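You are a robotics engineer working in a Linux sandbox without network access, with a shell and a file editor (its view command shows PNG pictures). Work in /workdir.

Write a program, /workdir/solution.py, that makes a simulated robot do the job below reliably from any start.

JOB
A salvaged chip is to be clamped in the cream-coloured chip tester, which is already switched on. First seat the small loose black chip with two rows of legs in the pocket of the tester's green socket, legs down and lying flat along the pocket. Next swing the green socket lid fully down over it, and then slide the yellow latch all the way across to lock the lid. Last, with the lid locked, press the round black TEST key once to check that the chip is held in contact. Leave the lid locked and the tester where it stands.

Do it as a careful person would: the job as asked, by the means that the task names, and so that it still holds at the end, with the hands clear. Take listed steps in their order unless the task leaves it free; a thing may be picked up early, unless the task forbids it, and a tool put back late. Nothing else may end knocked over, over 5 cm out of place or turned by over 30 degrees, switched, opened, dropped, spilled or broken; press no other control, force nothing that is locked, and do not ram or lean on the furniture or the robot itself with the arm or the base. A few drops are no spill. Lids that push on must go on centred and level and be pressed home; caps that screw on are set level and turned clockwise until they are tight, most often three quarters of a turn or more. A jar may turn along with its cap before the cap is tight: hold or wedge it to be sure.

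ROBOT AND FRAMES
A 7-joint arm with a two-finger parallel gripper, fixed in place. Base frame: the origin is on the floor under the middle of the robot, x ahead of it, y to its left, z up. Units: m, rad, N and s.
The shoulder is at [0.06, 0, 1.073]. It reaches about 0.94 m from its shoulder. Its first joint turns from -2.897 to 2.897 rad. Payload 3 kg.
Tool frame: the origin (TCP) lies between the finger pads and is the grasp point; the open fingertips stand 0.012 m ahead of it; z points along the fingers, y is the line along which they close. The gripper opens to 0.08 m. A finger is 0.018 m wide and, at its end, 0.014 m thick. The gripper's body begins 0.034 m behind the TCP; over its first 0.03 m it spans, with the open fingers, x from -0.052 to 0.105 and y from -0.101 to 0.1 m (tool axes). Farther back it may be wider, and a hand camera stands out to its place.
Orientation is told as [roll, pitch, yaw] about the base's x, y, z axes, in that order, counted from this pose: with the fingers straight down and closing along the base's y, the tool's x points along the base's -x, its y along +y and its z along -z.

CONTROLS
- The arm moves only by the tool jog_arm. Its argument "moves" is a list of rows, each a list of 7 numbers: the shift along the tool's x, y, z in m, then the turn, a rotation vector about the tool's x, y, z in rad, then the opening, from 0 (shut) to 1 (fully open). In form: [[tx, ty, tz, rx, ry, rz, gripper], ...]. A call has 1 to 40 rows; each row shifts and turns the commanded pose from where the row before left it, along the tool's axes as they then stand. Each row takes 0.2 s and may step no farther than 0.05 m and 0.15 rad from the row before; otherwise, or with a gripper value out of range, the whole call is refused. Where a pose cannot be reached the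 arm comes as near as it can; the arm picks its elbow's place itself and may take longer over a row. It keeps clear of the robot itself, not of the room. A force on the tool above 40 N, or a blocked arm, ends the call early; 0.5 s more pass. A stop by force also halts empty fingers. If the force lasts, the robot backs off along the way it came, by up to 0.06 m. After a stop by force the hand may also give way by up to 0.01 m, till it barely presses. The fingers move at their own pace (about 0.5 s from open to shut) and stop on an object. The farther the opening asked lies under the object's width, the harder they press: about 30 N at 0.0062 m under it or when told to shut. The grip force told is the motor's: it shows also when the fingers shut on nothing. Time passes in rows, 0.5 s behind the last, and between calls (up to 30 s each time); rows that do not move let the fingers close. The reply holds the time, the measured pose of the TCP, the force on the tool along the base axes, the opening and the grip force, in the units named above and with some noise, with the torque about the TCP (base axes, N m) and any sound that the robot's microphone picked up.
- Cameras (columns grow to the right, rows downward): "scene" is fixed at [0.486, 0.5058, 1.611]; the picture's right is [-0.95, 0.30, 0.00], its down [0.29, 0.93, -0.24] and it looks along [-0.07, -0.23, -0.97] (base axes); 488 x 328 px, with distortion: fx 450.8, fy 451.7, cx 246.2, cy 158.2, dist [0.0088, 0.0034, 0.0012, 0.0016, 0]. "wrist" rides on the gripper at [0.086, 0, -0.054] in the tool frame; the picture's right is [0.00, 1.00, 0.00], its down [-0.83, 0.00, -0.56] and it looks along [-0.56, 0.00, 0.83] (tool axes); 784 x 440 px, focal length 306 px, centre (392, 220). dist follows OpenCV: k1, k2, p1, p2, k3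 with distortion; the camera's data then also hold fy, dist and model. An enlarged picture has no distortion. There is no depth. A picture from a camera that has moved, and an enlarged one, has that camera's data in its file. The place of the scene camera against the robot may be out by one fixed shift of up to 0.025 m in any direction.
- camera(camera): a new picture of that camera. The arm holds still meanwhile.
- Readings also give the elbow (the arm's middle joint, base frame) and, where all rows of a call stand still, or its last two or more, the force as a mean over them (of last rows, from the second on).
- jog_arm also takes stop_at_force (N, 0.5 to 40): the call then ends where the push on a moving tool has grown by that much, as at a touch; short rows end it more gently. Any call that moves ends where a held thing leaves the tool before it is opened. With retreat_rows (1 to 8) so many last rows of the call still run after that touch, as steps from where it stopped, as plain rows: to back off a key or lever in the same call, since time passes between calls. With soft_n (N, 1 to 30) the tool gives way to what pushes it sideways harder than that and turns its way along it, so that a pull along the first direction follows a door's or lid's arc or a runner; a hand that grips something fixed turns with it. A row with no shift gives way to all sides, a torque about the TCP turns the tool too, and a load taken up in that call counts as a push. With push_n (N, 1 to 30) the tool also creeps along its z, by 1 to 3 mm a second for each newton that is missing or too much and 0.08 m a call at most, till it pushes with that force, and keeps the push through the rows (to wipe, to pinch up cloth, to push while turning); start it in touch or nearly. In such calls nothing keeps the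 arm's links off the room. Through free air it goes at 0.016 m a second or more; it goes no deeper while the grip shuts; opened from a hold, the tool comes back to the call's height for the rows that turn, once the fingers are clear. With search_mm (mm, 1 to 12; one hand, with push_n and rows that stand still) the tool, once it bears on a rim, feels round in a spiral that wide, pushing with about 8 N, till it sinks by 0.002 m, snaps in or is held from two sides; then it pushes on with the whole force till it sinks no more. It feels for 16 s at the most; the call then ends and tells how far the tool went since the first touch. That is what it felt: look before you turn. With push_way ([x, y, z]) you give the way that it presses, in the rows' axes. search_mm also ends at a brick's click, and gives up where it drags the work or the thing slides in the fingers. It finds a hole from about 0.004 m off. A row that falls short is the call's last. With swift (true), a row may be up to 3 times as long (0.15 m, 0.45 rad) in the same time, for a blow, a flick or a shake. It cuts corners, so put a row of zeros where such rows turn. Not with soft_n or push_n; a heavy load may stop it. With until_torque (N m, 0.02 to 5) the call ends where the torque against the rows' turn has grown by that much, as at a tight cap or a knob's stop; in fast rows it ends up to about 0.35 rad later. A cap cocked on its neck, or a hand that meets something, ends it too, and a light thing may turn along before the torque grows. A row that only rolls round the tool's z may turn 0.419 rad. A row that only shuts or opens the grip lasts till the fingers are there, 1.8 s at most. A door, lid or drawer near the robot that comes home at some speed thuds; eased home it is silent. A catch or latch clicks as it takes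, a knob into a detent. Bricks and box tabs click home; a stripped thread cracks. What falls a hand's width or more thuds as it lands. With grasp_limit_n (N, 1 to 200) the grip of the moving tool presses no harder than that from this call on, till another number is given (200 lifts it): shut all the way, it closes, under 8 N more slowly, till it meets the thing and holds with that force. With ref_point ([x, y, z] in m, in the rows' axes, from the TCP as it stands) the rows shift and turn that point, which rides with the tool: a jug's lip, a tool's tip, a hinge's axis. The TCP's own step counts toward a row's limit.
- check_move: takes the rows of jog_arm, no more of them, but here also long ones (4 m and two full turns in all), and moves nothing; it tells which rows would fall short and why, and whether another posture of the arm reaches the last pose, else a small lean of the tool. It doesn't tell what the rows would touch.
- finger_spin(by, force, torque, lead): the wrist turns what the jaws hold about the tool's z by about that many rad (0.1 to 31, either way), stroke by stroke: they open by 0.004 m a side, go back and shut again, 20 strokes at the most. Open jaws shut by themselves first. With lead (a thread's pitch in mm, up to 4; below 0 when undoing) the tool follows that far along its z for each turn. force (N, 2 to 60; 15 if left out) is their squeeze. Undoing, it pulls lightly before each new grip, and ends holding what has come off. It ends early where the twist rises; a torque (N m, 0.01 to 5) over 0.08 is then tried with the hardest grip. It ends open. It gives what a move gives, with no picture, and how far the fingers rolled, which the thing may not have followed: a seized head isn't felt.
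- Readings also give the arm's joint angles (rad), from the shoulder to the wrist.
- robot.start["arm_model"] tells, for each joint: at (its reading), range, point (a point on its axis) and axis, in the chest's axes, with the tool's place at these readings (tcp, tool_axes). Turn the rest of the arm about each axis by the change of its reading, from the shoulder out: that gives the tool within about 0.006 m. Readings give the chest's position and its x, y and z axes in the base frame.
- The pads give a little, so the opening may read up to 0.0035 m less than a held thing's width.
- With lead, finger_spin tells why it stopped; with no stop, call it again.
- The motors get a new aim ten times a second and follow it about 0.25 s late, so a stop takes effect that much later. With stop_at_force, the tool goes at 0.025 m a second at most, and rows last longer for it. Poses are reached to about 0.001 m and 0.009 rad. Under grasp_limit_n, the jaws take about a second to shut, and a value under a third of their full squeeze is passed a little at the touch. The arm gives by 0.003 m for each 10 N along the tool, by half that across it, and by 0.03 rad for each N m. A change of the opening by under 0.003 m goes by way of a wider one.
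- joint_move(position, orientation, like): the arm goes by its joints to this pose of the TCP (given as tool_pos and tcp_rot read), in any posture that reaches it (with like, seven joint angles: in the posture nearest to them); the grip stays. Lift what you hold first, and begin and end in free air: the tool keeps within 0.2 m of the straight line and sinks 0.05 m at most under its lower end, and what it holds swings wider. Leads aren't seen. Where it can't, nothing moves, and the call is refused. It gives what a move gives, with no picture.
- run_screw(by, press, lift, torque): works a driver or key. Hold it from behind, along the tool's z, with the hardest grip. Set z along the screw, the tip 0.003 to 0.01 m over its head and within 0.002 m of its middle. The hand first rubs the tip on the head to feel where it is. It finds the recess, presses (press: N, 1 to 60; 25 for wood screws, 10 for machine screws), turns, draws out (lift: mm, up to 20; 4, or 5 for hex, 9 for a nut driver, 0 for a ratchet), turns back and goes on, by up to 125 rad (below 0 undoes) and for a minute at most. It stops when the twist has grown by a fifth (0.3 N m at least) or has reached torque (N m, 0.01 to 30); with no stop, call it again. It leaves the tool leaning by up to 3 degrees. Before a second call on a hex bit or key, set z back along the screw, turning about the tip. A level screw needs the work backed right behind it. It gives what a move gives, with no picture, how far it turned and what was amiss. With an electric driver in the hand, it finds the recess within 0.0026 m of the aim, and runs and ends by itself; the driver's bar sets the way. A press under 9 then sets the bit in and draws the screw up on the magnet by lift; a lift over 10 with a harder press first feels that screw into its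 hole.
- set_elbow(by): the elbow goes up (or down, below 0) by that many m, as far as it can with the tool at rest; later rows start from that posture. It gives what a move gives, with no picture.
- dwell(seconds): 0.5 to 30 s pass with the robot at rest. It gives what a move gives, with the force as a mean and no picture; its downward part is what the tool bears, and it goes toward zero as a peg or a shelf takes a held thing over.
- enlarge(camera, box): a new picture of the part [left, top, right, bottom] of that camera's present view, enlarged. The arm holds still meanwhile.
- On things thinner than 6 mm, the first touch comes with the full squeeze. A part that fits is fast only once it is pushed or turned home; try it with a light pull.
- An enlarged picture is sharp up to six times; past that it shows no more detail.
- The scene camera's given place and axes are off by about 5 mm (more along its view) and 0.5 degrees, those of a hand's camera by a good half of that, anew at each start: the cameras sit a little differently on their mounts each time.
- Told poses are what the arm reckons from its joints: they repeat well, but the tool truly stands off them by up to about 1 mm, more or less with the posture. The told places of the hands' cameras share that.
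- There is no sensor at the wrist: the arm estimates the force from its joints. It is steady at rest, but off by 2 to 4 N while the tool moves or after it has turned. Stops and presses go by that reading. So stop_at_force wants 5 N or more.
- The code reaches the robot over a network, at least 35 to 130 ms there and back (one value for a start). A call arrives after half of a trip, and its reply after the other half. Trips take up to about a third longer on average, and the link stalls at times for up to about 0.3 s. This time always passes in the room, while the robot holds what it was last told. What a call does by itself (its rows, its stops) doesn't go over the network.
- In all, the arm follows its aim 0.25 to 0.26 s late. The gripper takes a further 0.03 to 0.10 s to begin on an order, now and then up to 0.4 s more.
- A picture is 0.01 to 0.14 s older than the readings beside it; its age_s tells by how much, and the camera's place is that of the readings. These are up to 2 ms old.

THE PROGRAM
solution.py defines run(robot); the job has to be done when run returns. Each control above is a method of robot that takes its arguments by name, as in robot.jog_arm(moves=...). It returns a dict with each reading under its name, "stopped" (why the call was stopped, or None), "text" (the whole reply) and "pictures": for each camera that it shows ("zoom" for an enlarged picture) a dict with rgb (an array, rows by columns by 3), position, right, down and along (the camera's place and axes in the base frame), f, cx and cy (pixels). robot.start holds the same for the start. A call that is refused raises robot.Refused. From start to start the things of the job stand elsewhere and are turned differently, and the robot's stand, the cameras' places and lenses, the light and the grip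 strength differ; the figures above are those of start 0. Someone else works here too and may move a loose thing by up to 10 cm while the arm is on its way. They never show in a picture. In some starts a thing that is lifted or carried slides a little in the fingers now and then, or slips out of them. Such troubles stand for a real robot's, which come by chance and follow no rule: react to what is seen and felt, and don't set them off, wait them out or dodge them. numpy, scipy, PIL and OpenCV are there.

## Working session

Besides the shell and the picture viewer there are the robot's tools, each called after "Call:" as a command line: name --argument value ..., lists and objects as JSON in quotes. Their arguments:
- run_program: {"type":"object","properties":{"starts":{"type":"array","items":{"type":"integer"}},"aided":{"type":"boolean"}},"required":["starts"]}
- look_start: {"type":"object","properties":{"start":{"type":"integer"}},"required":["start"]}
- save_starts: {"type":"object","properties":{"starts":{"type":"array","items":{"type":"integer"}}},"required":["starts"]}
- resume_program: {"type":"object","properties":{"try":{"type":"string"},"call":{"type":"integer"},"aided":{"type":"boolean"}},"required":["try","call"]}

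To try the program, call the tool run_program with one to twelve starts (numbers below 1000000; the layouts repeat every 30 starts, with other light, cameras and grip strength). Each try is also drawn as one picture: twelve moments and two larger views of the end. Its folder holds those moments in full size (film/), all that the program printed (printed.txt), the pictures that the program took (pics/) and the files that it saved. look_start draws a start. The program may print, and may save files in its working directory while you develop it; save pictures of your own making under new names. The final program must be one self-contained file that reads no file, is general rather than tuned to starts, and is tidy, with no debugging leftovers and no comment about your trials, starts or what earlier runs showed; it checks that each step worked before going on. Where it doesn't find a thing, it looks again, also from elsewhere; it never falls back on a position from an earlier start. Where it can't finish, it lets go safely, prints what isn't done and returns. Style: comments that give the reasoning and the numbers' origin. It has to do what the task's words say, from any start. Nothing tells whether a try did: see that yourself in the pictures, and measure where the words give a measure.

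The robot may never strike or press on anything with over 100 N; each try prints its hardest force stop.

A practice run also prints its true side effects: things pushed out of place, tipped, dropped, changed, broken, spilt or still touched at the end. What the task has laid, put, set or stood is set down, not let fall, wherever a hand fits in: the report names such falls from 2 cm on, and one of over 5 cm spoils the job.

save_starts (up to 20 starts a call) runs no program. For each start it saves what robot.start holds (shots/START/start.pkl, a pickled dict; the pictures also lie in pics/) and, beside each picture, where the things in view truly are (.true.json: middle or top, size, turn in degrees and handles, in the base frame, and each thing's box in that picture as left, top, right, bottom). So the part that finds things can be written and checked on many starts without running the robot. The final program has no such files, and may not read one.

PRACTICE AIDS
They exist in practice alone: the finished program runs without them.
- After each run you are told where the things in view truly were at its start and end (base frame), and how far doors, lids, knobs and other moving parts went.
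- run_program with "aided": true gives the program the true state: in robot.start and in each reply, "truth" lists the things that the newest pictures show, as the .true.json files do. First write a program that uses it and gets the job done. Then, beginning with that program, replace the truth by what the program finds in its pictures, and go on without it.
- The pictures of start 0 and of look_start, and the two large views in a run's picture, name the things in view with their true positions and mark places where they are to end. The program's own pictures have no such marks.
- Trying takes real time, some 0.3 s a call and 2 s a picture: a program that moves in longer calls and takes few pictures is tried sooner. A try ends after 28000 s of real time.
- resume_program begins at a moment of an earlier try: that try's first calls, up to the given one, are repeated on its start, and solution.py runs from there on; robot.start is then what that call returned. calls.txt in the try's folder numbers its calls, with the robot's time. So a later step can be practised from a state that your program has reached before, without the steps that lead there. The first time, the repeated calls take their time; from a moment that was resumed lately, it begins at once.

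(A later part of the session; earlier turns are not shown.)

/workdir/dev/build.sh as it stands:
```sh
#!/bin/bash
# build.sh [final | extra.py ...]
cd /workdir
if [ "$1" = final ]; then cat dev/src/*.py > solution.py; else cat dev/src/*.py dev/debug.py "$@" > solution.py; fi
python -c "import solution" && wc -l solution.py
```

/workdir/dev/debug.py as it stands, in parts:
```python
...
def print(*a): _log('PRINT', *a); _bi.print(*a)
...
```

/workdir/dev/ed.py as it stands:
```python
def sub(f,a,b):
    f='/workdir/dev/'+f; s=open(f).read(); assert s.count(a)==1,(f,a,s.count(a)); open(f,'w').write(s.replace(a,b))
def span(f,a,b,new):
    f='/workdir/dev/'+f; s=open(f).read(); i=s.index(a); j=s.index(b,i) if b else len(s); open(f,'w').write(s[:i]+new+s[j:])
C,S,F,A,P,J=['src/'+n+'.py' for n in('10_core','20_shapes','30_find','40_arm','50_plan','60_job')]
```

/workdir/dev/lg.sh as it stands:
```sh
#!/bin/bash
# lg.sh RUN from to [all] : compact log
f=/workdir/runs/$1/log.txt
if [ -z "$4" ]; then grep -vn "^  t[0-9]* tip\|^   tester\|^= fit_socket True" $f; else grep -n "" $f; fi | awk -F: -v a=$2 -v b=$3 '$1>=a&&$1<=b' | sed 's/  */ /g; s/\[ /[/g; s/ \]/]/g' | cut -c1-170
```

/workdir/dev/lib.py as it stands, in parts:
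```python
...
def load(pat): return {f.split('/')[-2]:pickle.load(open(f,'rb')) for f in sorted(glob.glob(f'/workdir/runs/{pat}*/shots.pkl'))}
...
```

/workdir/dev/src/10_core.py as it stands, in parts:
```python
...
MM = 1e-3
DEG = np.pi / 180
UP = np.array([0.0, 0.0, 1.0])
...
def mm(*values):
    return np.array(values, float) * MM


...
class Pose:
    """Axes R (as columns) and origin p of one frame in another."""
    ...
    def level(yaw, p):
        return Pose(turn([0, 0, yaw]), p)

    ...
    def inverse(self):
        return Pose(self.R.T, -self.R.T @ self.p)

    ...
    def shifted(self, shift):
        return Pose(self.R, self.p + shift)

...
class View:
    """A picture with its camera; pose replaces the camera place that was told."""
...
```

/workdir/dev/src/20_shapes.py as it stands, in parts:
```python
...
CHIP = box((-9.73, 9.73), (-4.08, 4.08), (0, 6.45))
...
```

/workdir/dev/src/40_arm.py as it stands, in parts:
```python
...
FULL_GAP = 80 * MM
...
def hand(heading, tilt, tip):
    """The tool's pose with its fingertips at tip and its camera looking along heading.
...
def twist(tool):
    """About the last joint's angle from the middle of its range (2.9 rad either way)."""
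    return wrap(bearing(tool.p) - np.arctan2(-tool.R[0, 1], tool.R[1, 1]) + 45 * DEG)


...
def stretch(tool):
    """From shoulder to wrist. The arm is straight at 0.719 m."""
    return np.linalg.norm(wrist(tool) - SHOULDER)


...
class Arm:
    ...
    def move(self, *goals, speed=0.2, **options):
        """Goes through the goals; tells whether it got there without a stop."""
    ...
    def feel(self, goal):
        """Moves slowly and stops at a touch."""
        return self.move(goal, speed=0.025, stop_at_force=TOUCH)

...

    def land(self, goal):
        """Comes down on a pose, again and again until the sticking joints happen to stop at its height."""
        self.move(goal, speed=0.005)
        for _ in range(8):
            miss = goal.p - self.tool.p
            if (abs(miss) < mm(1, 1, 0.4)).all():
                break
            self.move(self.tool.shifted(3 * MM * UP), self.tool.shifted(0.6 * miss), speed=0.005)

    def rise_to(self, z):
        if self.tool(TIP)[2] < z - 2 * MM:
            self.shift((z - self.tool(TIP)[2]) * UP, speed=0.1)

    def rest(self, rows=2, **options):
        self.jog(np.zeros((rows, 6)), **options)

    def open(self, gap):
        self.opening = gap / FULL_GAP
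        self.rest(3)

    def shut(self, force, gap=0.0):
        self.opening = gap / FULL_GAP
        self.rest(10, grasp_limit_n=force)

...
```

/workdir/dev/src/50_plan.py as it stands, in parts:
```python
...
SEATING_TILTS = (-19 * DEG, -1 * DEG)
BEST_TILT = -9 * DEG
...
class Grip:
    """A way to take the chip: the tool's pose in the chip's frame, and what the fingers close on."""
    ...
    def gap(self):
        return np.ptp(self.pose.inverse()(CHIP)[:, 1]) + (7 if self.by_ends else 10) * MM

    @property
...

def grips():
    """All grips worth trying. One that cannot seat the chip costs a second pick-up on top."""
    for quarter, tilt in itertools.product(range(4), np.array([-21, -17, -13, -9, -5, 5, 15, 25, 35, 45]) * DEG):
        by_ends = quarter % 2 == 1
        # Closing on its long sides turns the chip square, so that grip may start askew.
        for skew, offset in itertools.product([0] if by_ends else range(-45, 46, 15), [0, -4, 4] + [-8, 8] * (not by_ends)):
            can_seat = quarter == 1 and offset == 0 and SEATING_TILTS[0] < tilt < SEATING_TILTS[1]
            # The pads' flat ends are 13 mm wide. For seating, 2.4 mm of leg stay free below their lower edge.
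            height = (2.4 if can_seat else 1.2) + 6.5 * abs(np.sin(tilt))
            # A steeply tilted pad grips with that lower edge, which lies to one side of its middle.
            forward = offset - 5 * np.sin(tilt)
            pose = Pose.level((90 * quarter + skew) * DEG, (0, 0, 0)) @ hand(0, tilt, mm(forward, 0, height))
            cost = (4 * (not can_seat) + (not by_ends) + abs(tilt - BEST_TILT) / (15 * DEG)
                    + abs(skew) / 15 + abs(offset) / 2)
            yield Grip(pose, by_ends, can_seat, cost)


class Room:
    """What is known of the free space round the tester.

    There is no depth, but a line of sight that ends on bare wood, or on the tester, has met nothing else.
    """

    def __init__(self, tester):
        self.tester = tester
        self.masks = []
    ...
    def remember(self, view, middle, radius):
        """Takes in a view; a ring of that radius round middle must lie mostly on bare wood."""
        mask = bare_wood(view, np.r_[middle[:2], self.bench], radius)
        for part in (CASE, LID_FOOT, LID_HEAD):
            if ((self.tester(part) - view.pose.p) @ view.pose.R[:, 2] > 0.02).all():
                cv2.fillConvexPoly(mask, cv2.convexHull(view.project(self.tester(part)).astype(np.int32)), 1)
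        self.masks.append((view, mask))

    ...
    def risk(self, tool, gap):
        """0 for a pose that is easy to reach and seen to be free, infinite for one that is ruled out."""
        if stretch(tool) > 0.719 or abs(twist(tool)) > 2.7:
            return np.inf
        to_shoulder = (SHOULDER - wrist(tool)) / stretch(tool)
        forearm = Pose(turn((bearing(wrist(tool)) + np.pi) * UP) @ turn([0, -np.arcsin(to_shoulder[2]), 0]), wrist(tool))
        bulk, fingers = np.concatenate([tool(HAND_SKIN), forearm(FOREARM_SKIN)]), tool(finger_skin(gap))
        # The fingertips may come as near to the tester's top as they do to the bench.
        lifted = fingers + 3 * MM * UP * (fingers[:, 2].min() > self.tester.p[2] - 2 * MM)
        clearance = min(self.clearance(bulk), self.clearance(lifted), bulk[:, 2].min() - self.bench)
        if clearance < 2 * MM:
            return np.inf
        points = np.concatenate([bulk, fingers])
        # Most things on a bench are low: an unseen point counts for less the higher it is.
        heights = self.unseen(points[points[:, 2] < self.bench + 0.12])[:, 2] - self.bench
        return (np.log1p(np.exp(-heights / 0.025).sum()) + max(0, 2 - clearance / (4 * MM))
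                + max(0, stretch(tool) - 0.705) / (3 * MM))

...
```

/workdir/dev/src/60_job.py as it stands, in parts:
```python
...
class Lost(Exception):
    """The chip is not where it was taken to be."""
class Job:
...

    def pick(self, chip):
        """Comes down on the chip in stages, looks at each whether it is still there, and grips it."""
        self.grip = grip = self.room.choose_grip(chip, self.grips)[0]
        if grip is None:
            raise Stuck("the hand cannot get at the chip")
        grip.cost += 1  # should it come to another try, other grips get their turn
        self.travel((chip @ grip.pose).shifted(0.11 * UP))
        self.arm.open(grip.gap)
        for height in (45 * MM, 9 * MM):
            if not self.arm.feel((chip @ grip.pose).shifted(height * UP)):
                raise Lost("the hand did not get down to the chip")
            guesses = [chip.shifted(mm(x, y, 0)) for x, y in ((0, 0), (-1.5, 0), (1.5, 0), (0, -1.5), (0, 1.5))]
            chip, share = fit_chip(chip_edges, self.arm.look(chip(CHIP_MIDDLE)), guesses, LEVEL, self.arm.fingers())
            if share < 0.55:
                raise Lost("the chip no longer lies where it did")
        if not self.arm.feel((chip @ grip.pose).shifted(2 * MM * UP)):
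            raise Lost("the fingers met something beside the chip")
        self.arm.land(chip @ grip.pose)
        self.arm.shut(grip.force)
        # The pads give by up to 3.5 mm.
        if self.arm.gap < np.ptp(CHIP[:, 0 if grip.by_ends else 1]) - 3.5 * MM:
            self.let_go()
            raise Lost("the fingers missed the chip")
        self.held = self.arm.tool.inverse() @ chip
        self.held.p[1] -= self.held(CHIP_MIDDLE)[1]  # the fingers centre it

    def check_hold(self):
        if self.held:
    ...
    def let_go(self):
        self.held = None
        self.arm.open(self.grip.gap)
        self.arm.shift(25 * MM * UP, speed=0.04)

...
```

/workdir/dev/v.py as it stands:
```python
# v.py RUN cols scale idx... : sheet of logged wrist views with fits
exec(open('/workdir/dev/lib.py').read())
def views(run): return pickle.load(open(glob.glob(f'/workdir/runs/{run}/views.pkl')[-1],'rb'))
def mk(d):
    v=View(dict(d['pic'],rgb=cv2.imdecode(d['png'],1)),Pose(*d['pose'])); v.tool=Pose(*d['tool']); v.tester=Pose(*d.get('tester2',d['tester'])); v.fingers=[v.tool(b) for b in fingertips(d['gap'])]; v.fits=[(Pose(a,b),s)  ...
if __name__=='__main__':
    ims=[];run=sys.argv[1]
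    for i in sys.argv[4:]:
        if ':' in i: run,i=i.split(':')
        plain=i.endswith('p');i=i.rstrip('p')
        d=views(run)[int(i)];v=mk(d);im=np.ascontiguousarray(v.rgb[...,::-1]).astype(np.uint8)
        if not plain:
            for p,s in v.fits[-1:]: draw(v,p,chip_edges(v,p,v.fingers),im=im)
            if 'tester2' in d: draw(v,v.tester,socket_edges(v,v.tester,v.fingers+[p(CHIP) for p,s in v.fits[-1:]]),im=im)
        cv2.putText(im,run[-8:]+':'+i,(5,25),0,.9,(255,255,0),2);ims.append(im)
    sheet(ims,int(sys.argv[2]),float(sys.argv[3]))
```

```bash
cd /workdir && dev/lg.sh 015_start25 30 82 a; python dev/v.py 015_start25 2 0.6 2p 4p 5p 9p; ls runs/015_start25 runs/015_start25/film; cat shots/25/pics/*scene*.true.json 2>/dev/null | head -c 3500
```

```text
30:GRIP (Grip ends=False seat=False tilt=45 tip=[3.16 -3.16 5.8] cost=15.6, 22.24) [-358.84 15.32 -34. 0. 0. 21.74] 0.7176
31: t28 tip [-355.4 13.6 146.4] tilt 44.9 w 80.0 F [-4.9 0.9 -4.3] 
32: t30 tip [-354.3 12.9 81.5] tilt 44.9 w 80.0 F [-4. 1. -4.7] 
33: t31 tip [-354.2 13. 81.5] tilt 44.9 w 29.1 F [-4. 0.8 -4.7] 
34: t35 tip [-355.3 13.2 16.9] tilt 45.2 w 29.1 F [0.4 -1. 0.6] 
35: t36 tip [-355.2 13.2 16.8] tilt 45.2 w 29.1 F [0.4 -0.8 0.1] 
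36:VIEW 4
37:= fit_chip ([-358.1 14.98 -34.61 -0.09 -0.01 21.76], 1)
38: t38 tip [-354.1 14.2 -16.3] tilt 44.9 w 29.1 F [0.1 -1.2 5.6] 
39: t39 tip [-354.1 14.2 -16.4] tilt 44.8 w 29.1 F [0.6 -0.9 5.] 
40:VIEW 5
41:= fit_chip ([-358.32 15.08 -34.26 -0.18 -0.03 21.75], 1)
42: t41 tip [-354.4 14.7 -17.] tilt 44.6 w 29.1 F [-1. -0.6 3.2] stopped in row 3: the force on the tool changed by as much as was aske 
43:PRINT Once more: the fingers met something beside the chip.
44:> look_for_chip
45: t43 tip [-351.7 15.6 145.] tilt 44.8 w 29.1 F [-0.2 0.8 -0.1] 
46: t50 tip [-234.5 -79.2 146.3] tilt 10.1 w 29.1 F [0.6 0.9 2.8] 
47: t50 tip [-236.7 -80.8 146.6] tilt 10.0 w 29.1 F [1.3 1.4 2.4] 
48: t52 tip [-235.9 -80.8 146.7] tilt 9.9 w 80.0 F [1.2 0.6 1.8] 
49: t53 tip [-236. -80.8 146.7] tilt 9.9 w 80.0 F [1.3 0.5 1.7] 
50:VIEW 6
51: t55 tip [-236. -80.8 146.7] tilt 9.9 w 80.0 F [1.5 0.6 1.9] 
52:VIEW 7
53:= fit_chip ([-361.28 16.92 -36.89 0.12 0.02 -158.27], 0.8478)
54:= look_for_chip [-359.23 15.31 -34. 0. 0. 21.73]
55:> pick
56:GRIP (Grip ends=False seat=False tilt=45 tip=[3.16 -3.16 5.8] cost=16.6, 23.33) [-359.23 15.31 -34. 0. 0. 21.73] 0.7179
57: t62 tip [-355.5 14. 145.8] tilt 44.9 w 80.0 F [-0.3 -0.5 -0.1] 
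58: t64 tip [-354.2 14.3 81.9] tilt 45.1 w 80.0 F [-0.4 1.4 1.7] 
59: t66 tip [-354.4 14.2 81.8] tilt 45.1 w 29.1 F [-0.6 1.5 1.6] 
60: t70 tip [-355.3 13.6 17.1] tilt 45.3 w 29.1 F [-0.7 -1.2 -0.8] 
61: t70 tip [-355.2 13.6 17.1] tilt 45.3 w 29.1 F [-0.7 -1.2 -0.9] 
62:VIEW 8
63:= fit_chip ([-358.06 15.07 -34.56 -0.09 -0.01 21.75], 1)
64: t73 tip [-353.9 13. -20.] tilt 44.7 w 29.1 F [0.3 1.7 0.4] 
65: t74 tip [-353.9 13.1 -20.] tilt 44.8 w 29.1 F [0.5 0.6 0.1] 
66:VIEW 9
67:= fit_chip ([-358.18 14.93 -34.38 -0.18 -0.03 21.73], 1)
68: t76 tip [-354.4 15.5 -22.7] tilt 44.6 w 29.1 F [0.2 -1.1 5.1] 
69: t78 tip [-354.7 15.3 -24.] tilt 45.3 w 29.1 F [-1. -2.9 12.3] 
70: t80 tip [-354.3 14. -27.1] tilt 45.3 w 29.1 F [-1.7 -2.3 11.9] 
71: t83 tip [-353.7 12.6 -27.5] tilt 45.4 w 29.0 F [-7.8 -9.7 15.3] 
72: t85 tip [-354. 13.2 -27.6] tilt 45.3 w 28.6 F [-10.6 -12.7 17.3] 
73: t87 tip [-354.3 13.6 -27.4] tilt 45.4 w 28.8 F [-9.8 -14.1 17.6] 
74: t89 tip [-354.3 13.5 -27.5] tilt 45.7 w 29.0 F [-3.2 -5.4 15.8] 
75: t92 tip [-354.4 13.8 -27.4] tilt 45.5 w 28.8 F [-7.7 -10.7 19.5] 
76: t94 tip [-354.4 13.7 -27.4] tilt 45.8 w 29.0 F [-4.4 -6.9 18.6] 
77: t96 tip [-354.3 13.6 -27.4] tilt 46.0 w 29.1 F [-2.4 -4.2 17.2] 
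78: t100 tip [-352.2 16.8 -27.6] tilt 45.8 w 0.0 F [2.7 -6.9 16.4] 
79:> let_go
80: t103 tip [-351.5 17.7 -27.3] tilt 45.9 w 29.8 F [-0.6 -0. 1.4] 
81: t104 tip [-353.2 8.9 -15.1] tilt 45.1 w 30.0 F [-0.2 0.6 -0.4] 
82:PRINT Once more: the fingers missed the chip.
runs/015_start25:
calls.txt
film
film.png
log.txt
pics
printed.txt
solution.py
views.pkl

runs/015_start25/film:
00_0s.png
01_7s.png
02_12s.png
03_28s.png
04_41s.png
05_50s.png
06_62s.png
07_69s.png
08_83s.png
09_96s.png
10_103s.png
11_118s.png
{"time_s": 0.0, "things": [{"name": "logic chip", "centre": [0.611, 0.709, 0.743], "size": [0.019, 0.008, 0.006], "yaw": -68.0, "tilt": 0, "foot_top_z": [0.74, 0.746], "box": [321, 95, 326, 104]}, {"name": "test socket", "top": [0.595, 0.35, 0.774], "size": [0.021, 0.009], "yaw": -90.0}, {"name": "test socket lid", "centre": [0.617, 0.35, 0.806], "handles": [[0.626, 0.35, 0.827]], "moves": "turns", "axis": [0.0, 1.0, 0.0], "pivot": [0.612, 0.35, 0.782], "now": 100.0, "shut_open": [0.0, 100.0], "box": [309, 225, 323, 248]}, {"name": "test socket latch", "centre": [0.576, 0.383, 0.785], "handles": [[0.576, 0.384, 0.789]], "moves": "slides", "axis": [0.0, -1.0, 0.0], "now": 0.0, "shut_open": [0.007, 0.0], "box": [294, 216, 299, 225]}, {"name": "test key", "centre": [0.538, 0.315, 0.776], "handles": [[0.538, 0.315, 0.777]], "moves": "slides", "axis": [0.0, 0.0, -1.0], "now": -0.0, "shut_open": [0.0, 0.002], "box": [269, 245, 280, 256]}, {"name": "chip tester switch", "centre": [0.535, 0.375, 0.779], "handles": [[0.535, 0.375, 0.78]], "moves": "slides", "axis": [0.0, -1.0, 0.0], "now": 0.01, "shut_open": [0.0, 0.01], "box": [274, 219, 280, 225]}]}
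```

View /workdir/dev/m.png

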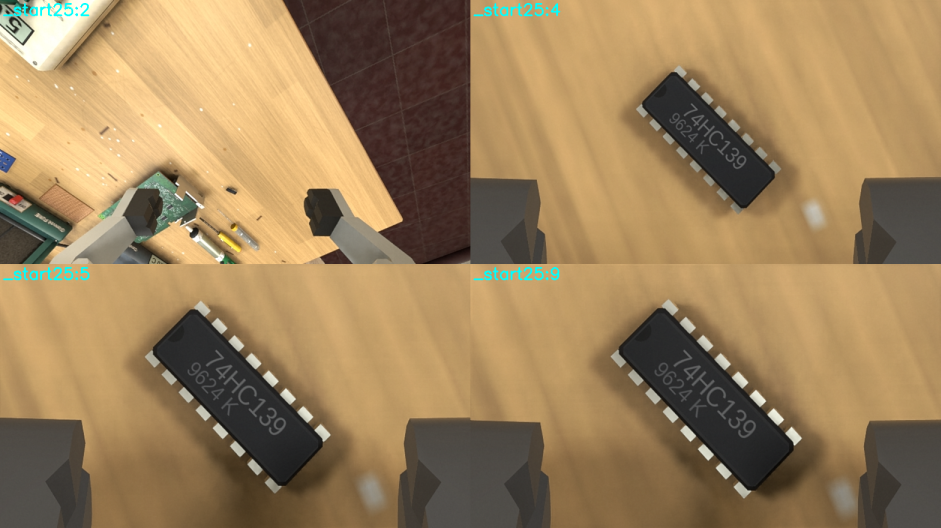

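```bash
cd /workdir && python -c "
import cv2,numpy as np
a=[cv2.imread('runs/015_start25/film/'+n) for n in ('04_41s.png','09_96s.png')]
print(a[0].shape)
b=cv2.imread(sorted(__import__('glob').glob('shots/25/pics/*scene.png'))[0]); b=cv2.resize(b,None,fx=2,fy=2)
cv2.imwrite('dev/m.png',np.hstack(a)); cv2.imwrite('dev/m2.png',b)"
```

```text
(400, 640, 3)
```

View /workdir/dev/m.png

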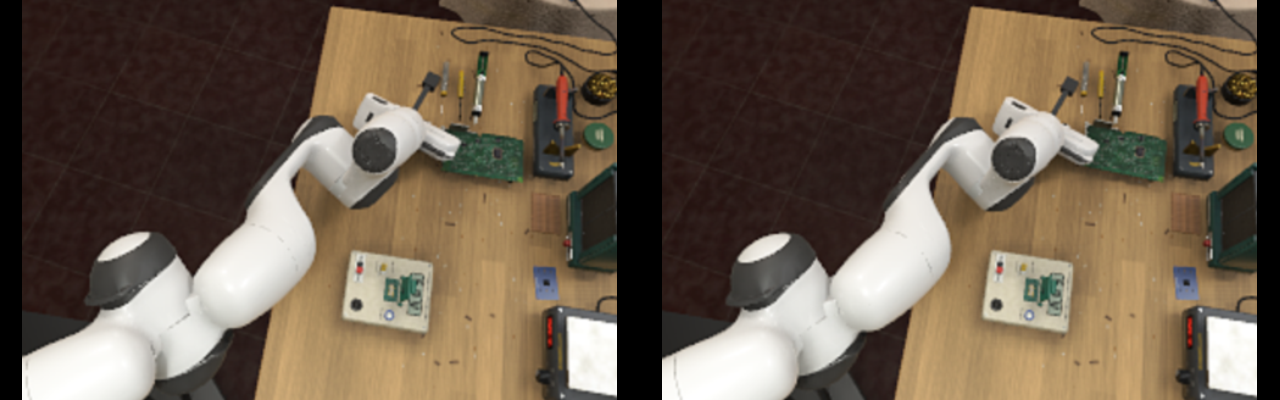

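View /workdir/dev/m2.png

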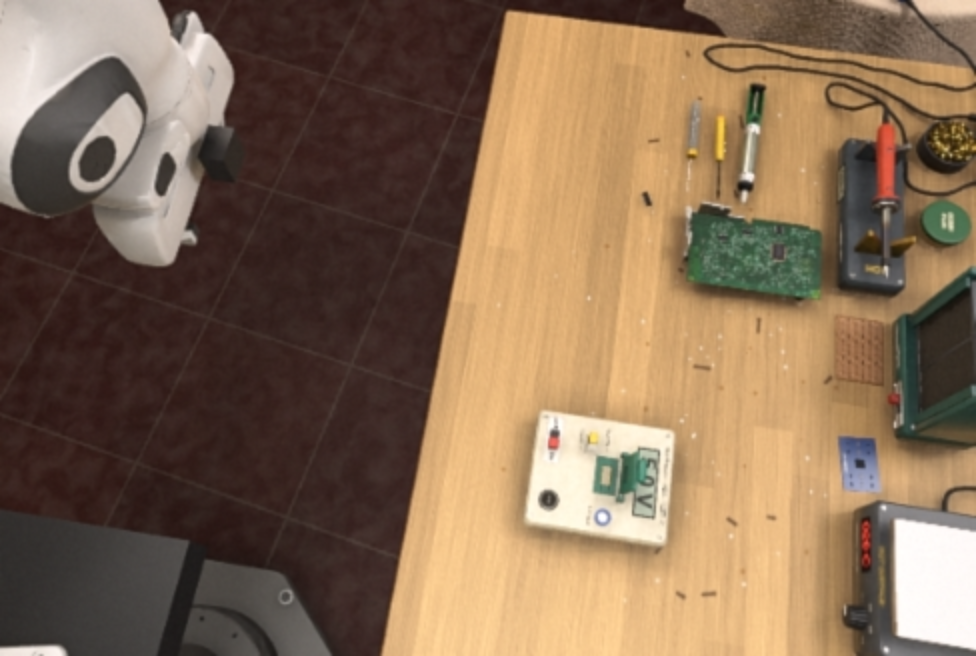

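```bash
cd /workdir && cat dev/t10.py
```

```text
exec(open('/workdir/dev/lib.py').read())
for n in range(30):
    st=pickle.load(open(f'shots/{n}/start.pkl','rb')); th={t['name']:t for t in json.load(open(f'shots/{n}/pics/000_scene.true.json'))['things']}
    v=View(st['pictures']['scene']); t=th.get('test socket'); c=th['logic chip']
    s,p=find_tester(v,v.along_ray(v.pose([0,0,1]),.774),.6,np.arange(0,360,7.5)*DEG,4e-3)
    v.pose=v.pose.shifted(t['top']-p.p);T=Pose.level(t['yaw']*DEG,t['top']);C=Pose.level(c['yaw']*DEG,c['centre'][:2]+[.74])
    R=Room(T);R.remember(v,T.p,.13);t0=time.process_time()
    g,cost=R.choose_grip(C,grips())
    if g is None: print(n,'none');continue
    tool=C@g.pose;o=f'{n} ends {g.by_ends} seat {g.can_seat} tilt {np.arcsin(tool.R[2,0])/DEG:.0f} cost {g.cost:.1f} {cost:.1f} stretch {stretch(tool):.3f} tw {twist(tool):.1f}'
    try:
        if not g.can_seat:
            S=R.free_spot(C,g);w=R.way(tool,S@g.pose,(.0185 if g.by_ends else .008));o+=f' spot {(T.inverse()(C.p)[:2]*1e3).round()}>{(T.inverse()(S.p)[:2]*1e3).round()} {len(w)}';C=S;g,cost=R.choose_grip(C,grips());o+=f' {g.can_seat}'
        w=R.way(C@g.pose,T@hand(90*DEG,0,mm(15,-36,16)),(.0185 if g.by_ends else .008));o+=f' way {len(w)-4}'
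    except Stuck as e:o+=str(e)
    print(o,round(time.process_time()-t0,1))
```

```bash
cd /workdir && cat > /tmp/e.py <<'EOF'
exec(open('/workdir/dev/ed.py').read())
span(P,'def grips():','class Room:','''def grips():
    """All grips worth trying. One that cannot seat the chip costs a second pick-up on top."""
    tilts = np.array([-21, -17, -13, -9, -5, 5, 15, 25, 35, 45]) * DEG
    # Askew, the pads turn the chip square if they close on its sides, and else hold it by two corners.
    for quarter, skew, tilt, offset in itertools.product(range(4), range(-30, 31, 15), tilts, range(-8, 9, 2)):
        by_ends = quarter % 2 == 1
        if by_ends and abs(offset) > 4:
            continue
        can_seat = quarter == 1 and skew == offset == 0 and SEATING_TILTS[0] < tilt < SEATING_TILTS[1]
        # The pads' flat ends are 13 mm wide. For seating, 2.4 mm of leg stay free below their lower edge.
        height = (2.4 if can_seat else 1.2) + 6.5 * abs(np.sin(tilt))
        # A steeply tilted pad grips with that lower edge, which lies to one side of its middle.
        forward = offset - 5 * np.sin(tilt)
        pose = Pose.level((90 * quarter + skew) * DEG, (0, 0, 0)) @ hand(0, tilt, mm(forward, 0, height))
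        cost = (4 * (not can_seat) + (not by_ends) + abs(tilt - BEST_TILT) / (15 * DEG)
                + abs(skew) / 15 + abs(offset) / 2)
        yield Grip(pose, by_ends, can_seat, cost)


''')
sub(P,"return (np.log1p(np.exp(-heights / 0.025).sum())","return (2 * np.log1p(np.exp(-heights / 0.025).sum())")
span(A,'    def land(self, goal):','    def rise_to','''    def land(self, goal):
        """Comes down on a pose, again and again until the sticking joints happen to stop at its height.

        Tells whether the way was free: friction alone leaves the hand no more than about 1 mm short.
        """
        self.move(goal, speed=0.005)
        for _ in range(8):
            miss = goal.p - self.tool.p
            if miss[2] < -2.2 * MM:
                return False
            if (abs(miss) < mm(1, 1, 0.4)).all():
                break
            self.move(self.tool.shifted(3 * MM * UP), self.tool.shifted(0.6 * miss), speed=0.005)
        return True

''')
sub(J,"""        grip.cost += 1  # should it come to another try, other grips get their turn
""","""        self.distrust(grip, 0.5)
""")
sub(J,"""                raise Lost("the hand did not get down to the chip")
""","""                self.distrust(grip, 3)
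                raise Lost("the hand did not get down to the chip")
""")
span(J,"        if not self.arm.feel((chip @ grip.pose).shifted(2 * MM * UP)):","            self.let_go()\n            raise Lost(\"the fingers missed",'''        if not (self.arm.feel((chip @ grip.pose).shifted(2 * MM * UP)) and self.arm.land(chip @ grip.pose)):
            self.distrust(grip, 3)
            raise Lost("the hand met something beside the chip")
        self.arm.shut(grip.force)
        # The pads give by up to 3.5 mm.
        if self.arm.gap < np.ptp(CHIP[:, 0 if grip.can_seat else 1]) - 3.5 * MM:
''')
sub(J,"    def pick(self, chip):",'''    def distrust(self, grip, cost):
        """Gives grips with the hand turned otherwise their turn, should it come to another try."""
        for other in self.grips:
            other.cost += cost * np.allclose(other.pose.R, grip.pose.R)

    def pick(self, chip):''')
EOF
python /tmp/e.py && sed -i 's/o=f.{n} ends {g.by_ends} seat/o=f'"'"'{n} head {np.arctan2(-g.pose.R[0,1],g.pose.R[1,1])\/DEG:.0f} tip {(g.pose(TIP)*1e3).round(1)} ends {g.by_ends} seat/' dev/t10.py && python dev/t10.py
```

```text
0 head 90 tip [0.  0.4 3. ] ends True seat True tilt -5 cost 0.3 3.6 stretch 0.556 tw 1.2 way 1 0.1
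1 head -90 tip [-0.  -0.8  2.2] ends True seat False tilt -9 cost 4.0 4.6 stretch 0.436 tw -0.1 spot [ 81. -33.]>[131. -33.] 4 True way 0 0.2
2 head 75 tip [-0.5 -2.   3.9] ends True seat False tilt 25 cost 7.3 10.4 stretch 0.712 tw -2.5 spot [-74. 134.]>[126. 109.] 6 True way 1 0.6
3 head -75 tip [ 0.2 -0.8  2.2] ends True seat False tilt -9 cost 5.0 5.1 stretch 0.564 tw 0.1 spot [-86. -85.]>[-111. -110.] 4 True way 1 0.2
4 head 90 tip [0.  0.8 3.4] ends True seat True tilt -9 cost 0.0 6.8 stretch 0.686 tw 1.6 way 2 0.4
5 head -0 tip [0.8 0.  2.2] ends False seat False tilt -9 cost 5.0 5.0 stretch 0.695 tw -2.2 spot [-30. 102.]>[-30. 127.] 4 True way 2 0.3
6 head 90 tip [0.  0.4 3. ] ends True seat True tilt -5 cost 0.3 4.6 stretch 0.518 tw -1.9 way 1 0.1
7 head 90 tip [0.  0.4 3. ] ends True seat True tilt -5 cost 0.3 4.5 stretch 0.691 tw -2.3 way 2 0.2
8 head -90 tip [-0.  -1.8  3.5] ends True seat False tilt -21 cost 4.8 4.8 stretch 0.699 tw 1.5 spot [-325.  -63.]>[-250.  -63.] 4 True way 2 0.3
9 head -90 tip [-0.  -1.1  2.7] ends True seat False tilt -13 cost 4.3 4.3 stretch 0.635 tw -2.2 spot [-117.  -10.]>[-142.  -10.] 4 True way 2 0.3
10 head 180 tip [-1.8  0.   3.5] ends False seat False tilt -21 cost 5.8 9.1 stretch 0.682 tw 0.6 spot [-217.   80.]>[-217.  -26.] 4 True way 1 0.5
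11 head 90 tip [0.  0.4 3. ] ends True seat True tilt -5 cost 0.3 1.1 stretch 0.700 tw -1.8 way 2 0.1
12 head 90 tip [0.  1.5 4.3] ends True seat True tilt -17 cost 0.5 1.8 stretch 0.707 tw 1.2 way 2 0.2
13 head 90 tip [0.  0.8 3.4] ends True seat True tilt -9 cost 0.0 0.0 stretch 0.688 tw -2.3 way 2 0.1
14 head 120 tip [ 1.8 -3.1  5.8] ends True seat False tilt 45 cost 9.6 13.6 stretch 0.702 tw -1.9 spot [-209.  120.]>[-138.   49.] 4 True way 2 0.4
15 head -105 tip [-0.2 -0.8  2.2] ends True seat False tilt -9 cost 5.0 5.8 stretch 0.581 tw 2.6 spot [-91. -60.]>[-141.  -35.] 4 True way 2 0.4
16 head -75 tip [ 0.5 -1.7  3.5] ends True seat False tilt -21 cost 5.8 5.8 stretch 0.701 tw 1.5 spot [-388.   11.]>[-371.  -42.] 4 True way 2 0.3
17 head 180 tip [-1.8  0.   3.5] ends False seat False tilt -21 cost 5.8 7.5 stretch 0.701 tw 0.2 spot [-141.  161.]>[-159.   73.] 4 True way 2 0.4
18 head -90 tip [0.  2.1 3.9] ends True seat False tilt 25 cost 6.3 7.0 stretch 0.704 tw -2.7 spot [-188.   79.]>[-163.   29.] 4 True way 2 0.3
19 head 90 tip [0.  0.4 3. ] ends True seat True tilt -5 cost 0.3 0.9 stretch 0.666 tw 0.0 way 2 0.1
20 head 75 tip [-0.7 -2.8  4.9] ends True seat False tilt 35 cost 7.9 8.8 stretch 0.704 tw -2.6 spot [-378.  -43.]>[-278.  -93.] 4 True way 1 0.4
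21 head 90 tip [0.  1.5 4.3] ends True seat True tilt -17 cost 0.5 4.3 stretch 0.708 tw 0.2 way 2 0.2
22 head 90 tip [0.  0.8 3.4] ends True seat True tilt -9 cost 0.0 0.7 stretch 0.539 tw -0.8 way 1 0.1
23 head -120 tip [-0.7 -1.3  3.1] ends True seat False tilt -17 cost 6.5 6.5 stretch 0.703 tw 0.7 spot [-267.   16.]>[-217.  -34.] 4 True way 1 0.3
24 head 90 tip [0.  0.4 3. ] ends True seat True tilt -5 cost 0.3 1.9 stretch 0.704 tw -2.1 way 2 0.1
25 none
26 head 90 tip [0.  0.4 3. ] ends True seat True tilt -5 cost 0.3 1.3 stretch 0.654 tw 0.7 way 2 0.1
27 head -90 tip [-0.  -1.5  3.1] ends True seat False tilt -17 cost 4.5 4.5 stretch 0.704 tw -0.2 spot [-129.   95.]>[-165.  -46.] 4 True way 2 0.4
28 head -0 tip [-0.4  0.   1.8] ends False seat False tilt 5 cost 5.9 5.9 stretch 0.485 tw -1.6 spot [ -29. -107.]>[-129.  -57.] 4 True way 2 0.4
29 head 90 tip [0.  0.8 3.4] ends True seat True tilt -9 cost 0.0 0.0 stretch 0.675 tw 1.1 way 2 0.1
```

```bash
cd /workdir && cat > dev/t11.py <<'EOF'
exec(open('/workdir/dev/lib.py').read())
n=25
st=pickle.load(open(f'shots/{n}/start.pkl','rb')); th={t['name']:t for t in json.load(open(f'shots/{n}/pics/000_scene.true.json'))['things']}
v=View(st['pictures']['scene']); t=th.get('test socket'); c=th['logic chip']
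print(st['arm_model']); print({k:v for k,v in st.items() if k not in('pictures','arm_model','text')})
T=Pose.level(t['yaw']*DEG,t['top']);C=Pose.level(c['yaw']*DEG,c['centre'][:2]+[.74])
R=Room(T);R.remember(v,T.p,.13)
for h in range(-90,-29,15):
  for tilt in (45,):
    for off in (0,4,8):
        t=tilt*DEG
        tool=C@Pose.level(h*DEG,(0,0,0))@hand(0,t,mm(off-5*np.sin(t),0,1.2+6.5*np.sin(t)))
        print(h,tilt,off,round(stretch(tool),4),round(twist(tool),2),R.risk(tool,.028))
EOF
python dev/t11.py; grep -n "joint" runs/015_start25/calls.txt | head -3; sed -n 40,44p runs/015_start25/calls.txt | cut -c1-200
```

```text
{'at': [1.32959, 0.00977, 0.01728, 2.25409, 0.0, 0.8765, 1.34739], 'range': [[-2.86234, 2.86234], [-1.72788, 1.72788], [-2.86234, 2.86234], [0.10472, 3.03687], [-2.86234, 2.86234], [-0.57596, 3.12414], [-3.64774, 2.07694]], 'point': [[0.06, 0.0, 0.0], [0.06, 0.0, 0.0], [0.0607, 0.003, 0.316], [0.0791, 0.0835, 0.3152], [0.1563, 0.4229, 0.1333], [0.1563, 0.4229, 0.1333], [0.1759, 0.5088, 0.0264]], 'axis': [[0.0, 0.0, 1.0], [-0.9711, 0.2388, 0.0], [0.0023, 0.0095, 1.0], [-0.975, 0.222, 0.0002], [0.1707, 0.7501, -0.639], [-0.9751, 0.222, 0.0001], [0.0001, 0.0012, -1.0]], 'slides': [False, False, False, False, False, False, False], 'tcp': [0.1759, 0.5089, -0.0736], 'tool_axes': [[-1.0, 0.0005, -0.0001], [0.0005, 1.0, 0.0012], [0.0001, 0.0012, -1.0]]}
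{'stopped': None, 'time': 0.0, 'tool_pos': [0.1759, 0.5087, 0.9994], 'tcp_rot': [0.002, 0.0, 0.0], 'ft_force': [0.0, 0.0, 0.0], 'wrist_torque': [0.0, 0.0, 0.0], 'width': 0.08, 'grip_force': 0.0, 'joint angles': [1.33, 0.01, 0.017, 2.255, 0.0, 0.876, 1.347], 'elbow': [0.0789, 0.0831, 1.3882], 'chest position': [0.0001, -0.0, 1.0731], 'chest axes': [[1.0, -0.0002, 0.0], [0.0002, 1.0, 0.0], [0.0, 0.0, 1.0]]}
-90 45 0 0.731 -1.83 inf
-90 45 4 0.7277 -1.82 inf
-90 45 8 0.7245 -1.82 inf
-75 45 0 0.7246 -2.09 inf
-75 45 4 0.721 -2.09 inf
-75 45 8 0.7173 -2.09 5.744489893802592
-60 45 0 0.7235 -2.35 inf
-60 45 4 0.7197 -2.35 inf
-60 45 8 0.7159 -2.35 7.269158093339467
-45 45 0 0.7246 -2.62 inf
-45 45 4 0.7209 -2.62 inf
-45 45 8 0.7173 -2.62 9.216768209356124
-30 45 0 0.7308 -2.88 inf
-30 45 4 0.7275 -2.88 inf
-30 45 8 0.7243 -2.88 inf
40 64.5 s jog_arm
41 66.1 s jog_arm
42 69.5 s jog_arm
43 70.5 s jog_arm
44 70.6 s enlarge
```

```bash
cd /workdir && cat > /tmp/e.py <<'EOF'
exec(open('/workdir/dev/ed.py').read())
sub(P,"""        yield Grip(pose, by_ends, can_seat, cost)
""","""        grip = Grip(pose, by_ends, can_seat, cost)
        yield grip
        if tilt == tilts[-1]:
            # Wide open, one finger reaches some millimetres farther out, and rakes the chip in as it shuts.
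            for side in (-1, 1):
                yield Grip(pose.shifted(side * (FULL_GAP - grip.gap) / 2 * pose.R[:, 1]), by_ends, False, cost + 2)
""")
sub(P,"""        return np.ptp(self.pose.inverse()(CHIP)[:, 1]) + (7 if self.by_ends else 10) * MM
""","""        return min(FULL_GAP, 2 * abs(self.pose.inverse()(CHIP)[:, 1]).max() + (7 if self.by_ends else 10) * MM)
""")
EOF
python /tmp/e.py && python dev/t10.py | sed -n '15p;21p;26p'
```

```text
14 head 120 tip [ 1.8 -3.1  5.8] ends True seat False tilt 45 cost 9.6 13.6 stretch 0.702 tw -1.9 spot [-209.  120.]>[-138.   49.] 4 True way 2 0.4
20 head 75 tip [-0.7 -2.8  4.9] ends True seat False tilt 35 cost 7.9 8.8 stretch 0.704 tw -2.6 spot [-378.  -43.]>[-278.  -93.] 4 True way 1 0.4
25 head -90 tip [26.8  3.5  5.8] ends True seat False tilt 45 cost 9.6 14.6 stretch 0.717 tw -1.9 spot [-359.   16.]>[-234.   -9.] 4 True way 2 0.4
```

```bash
cd /workdir && cat > /tmp/e.py <<'EOF'
exec(open('/workdir/dev/ed.py').read())
sub(J,"""  # the fingers centre it
""","""  # the fingers centre it
        self.grip = dataclasses.replace(grip, pose=self.held.inverse())
""")
EOF
python /tmp/e.py && dev/build.sh
```

```text
1350 solution.py
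```

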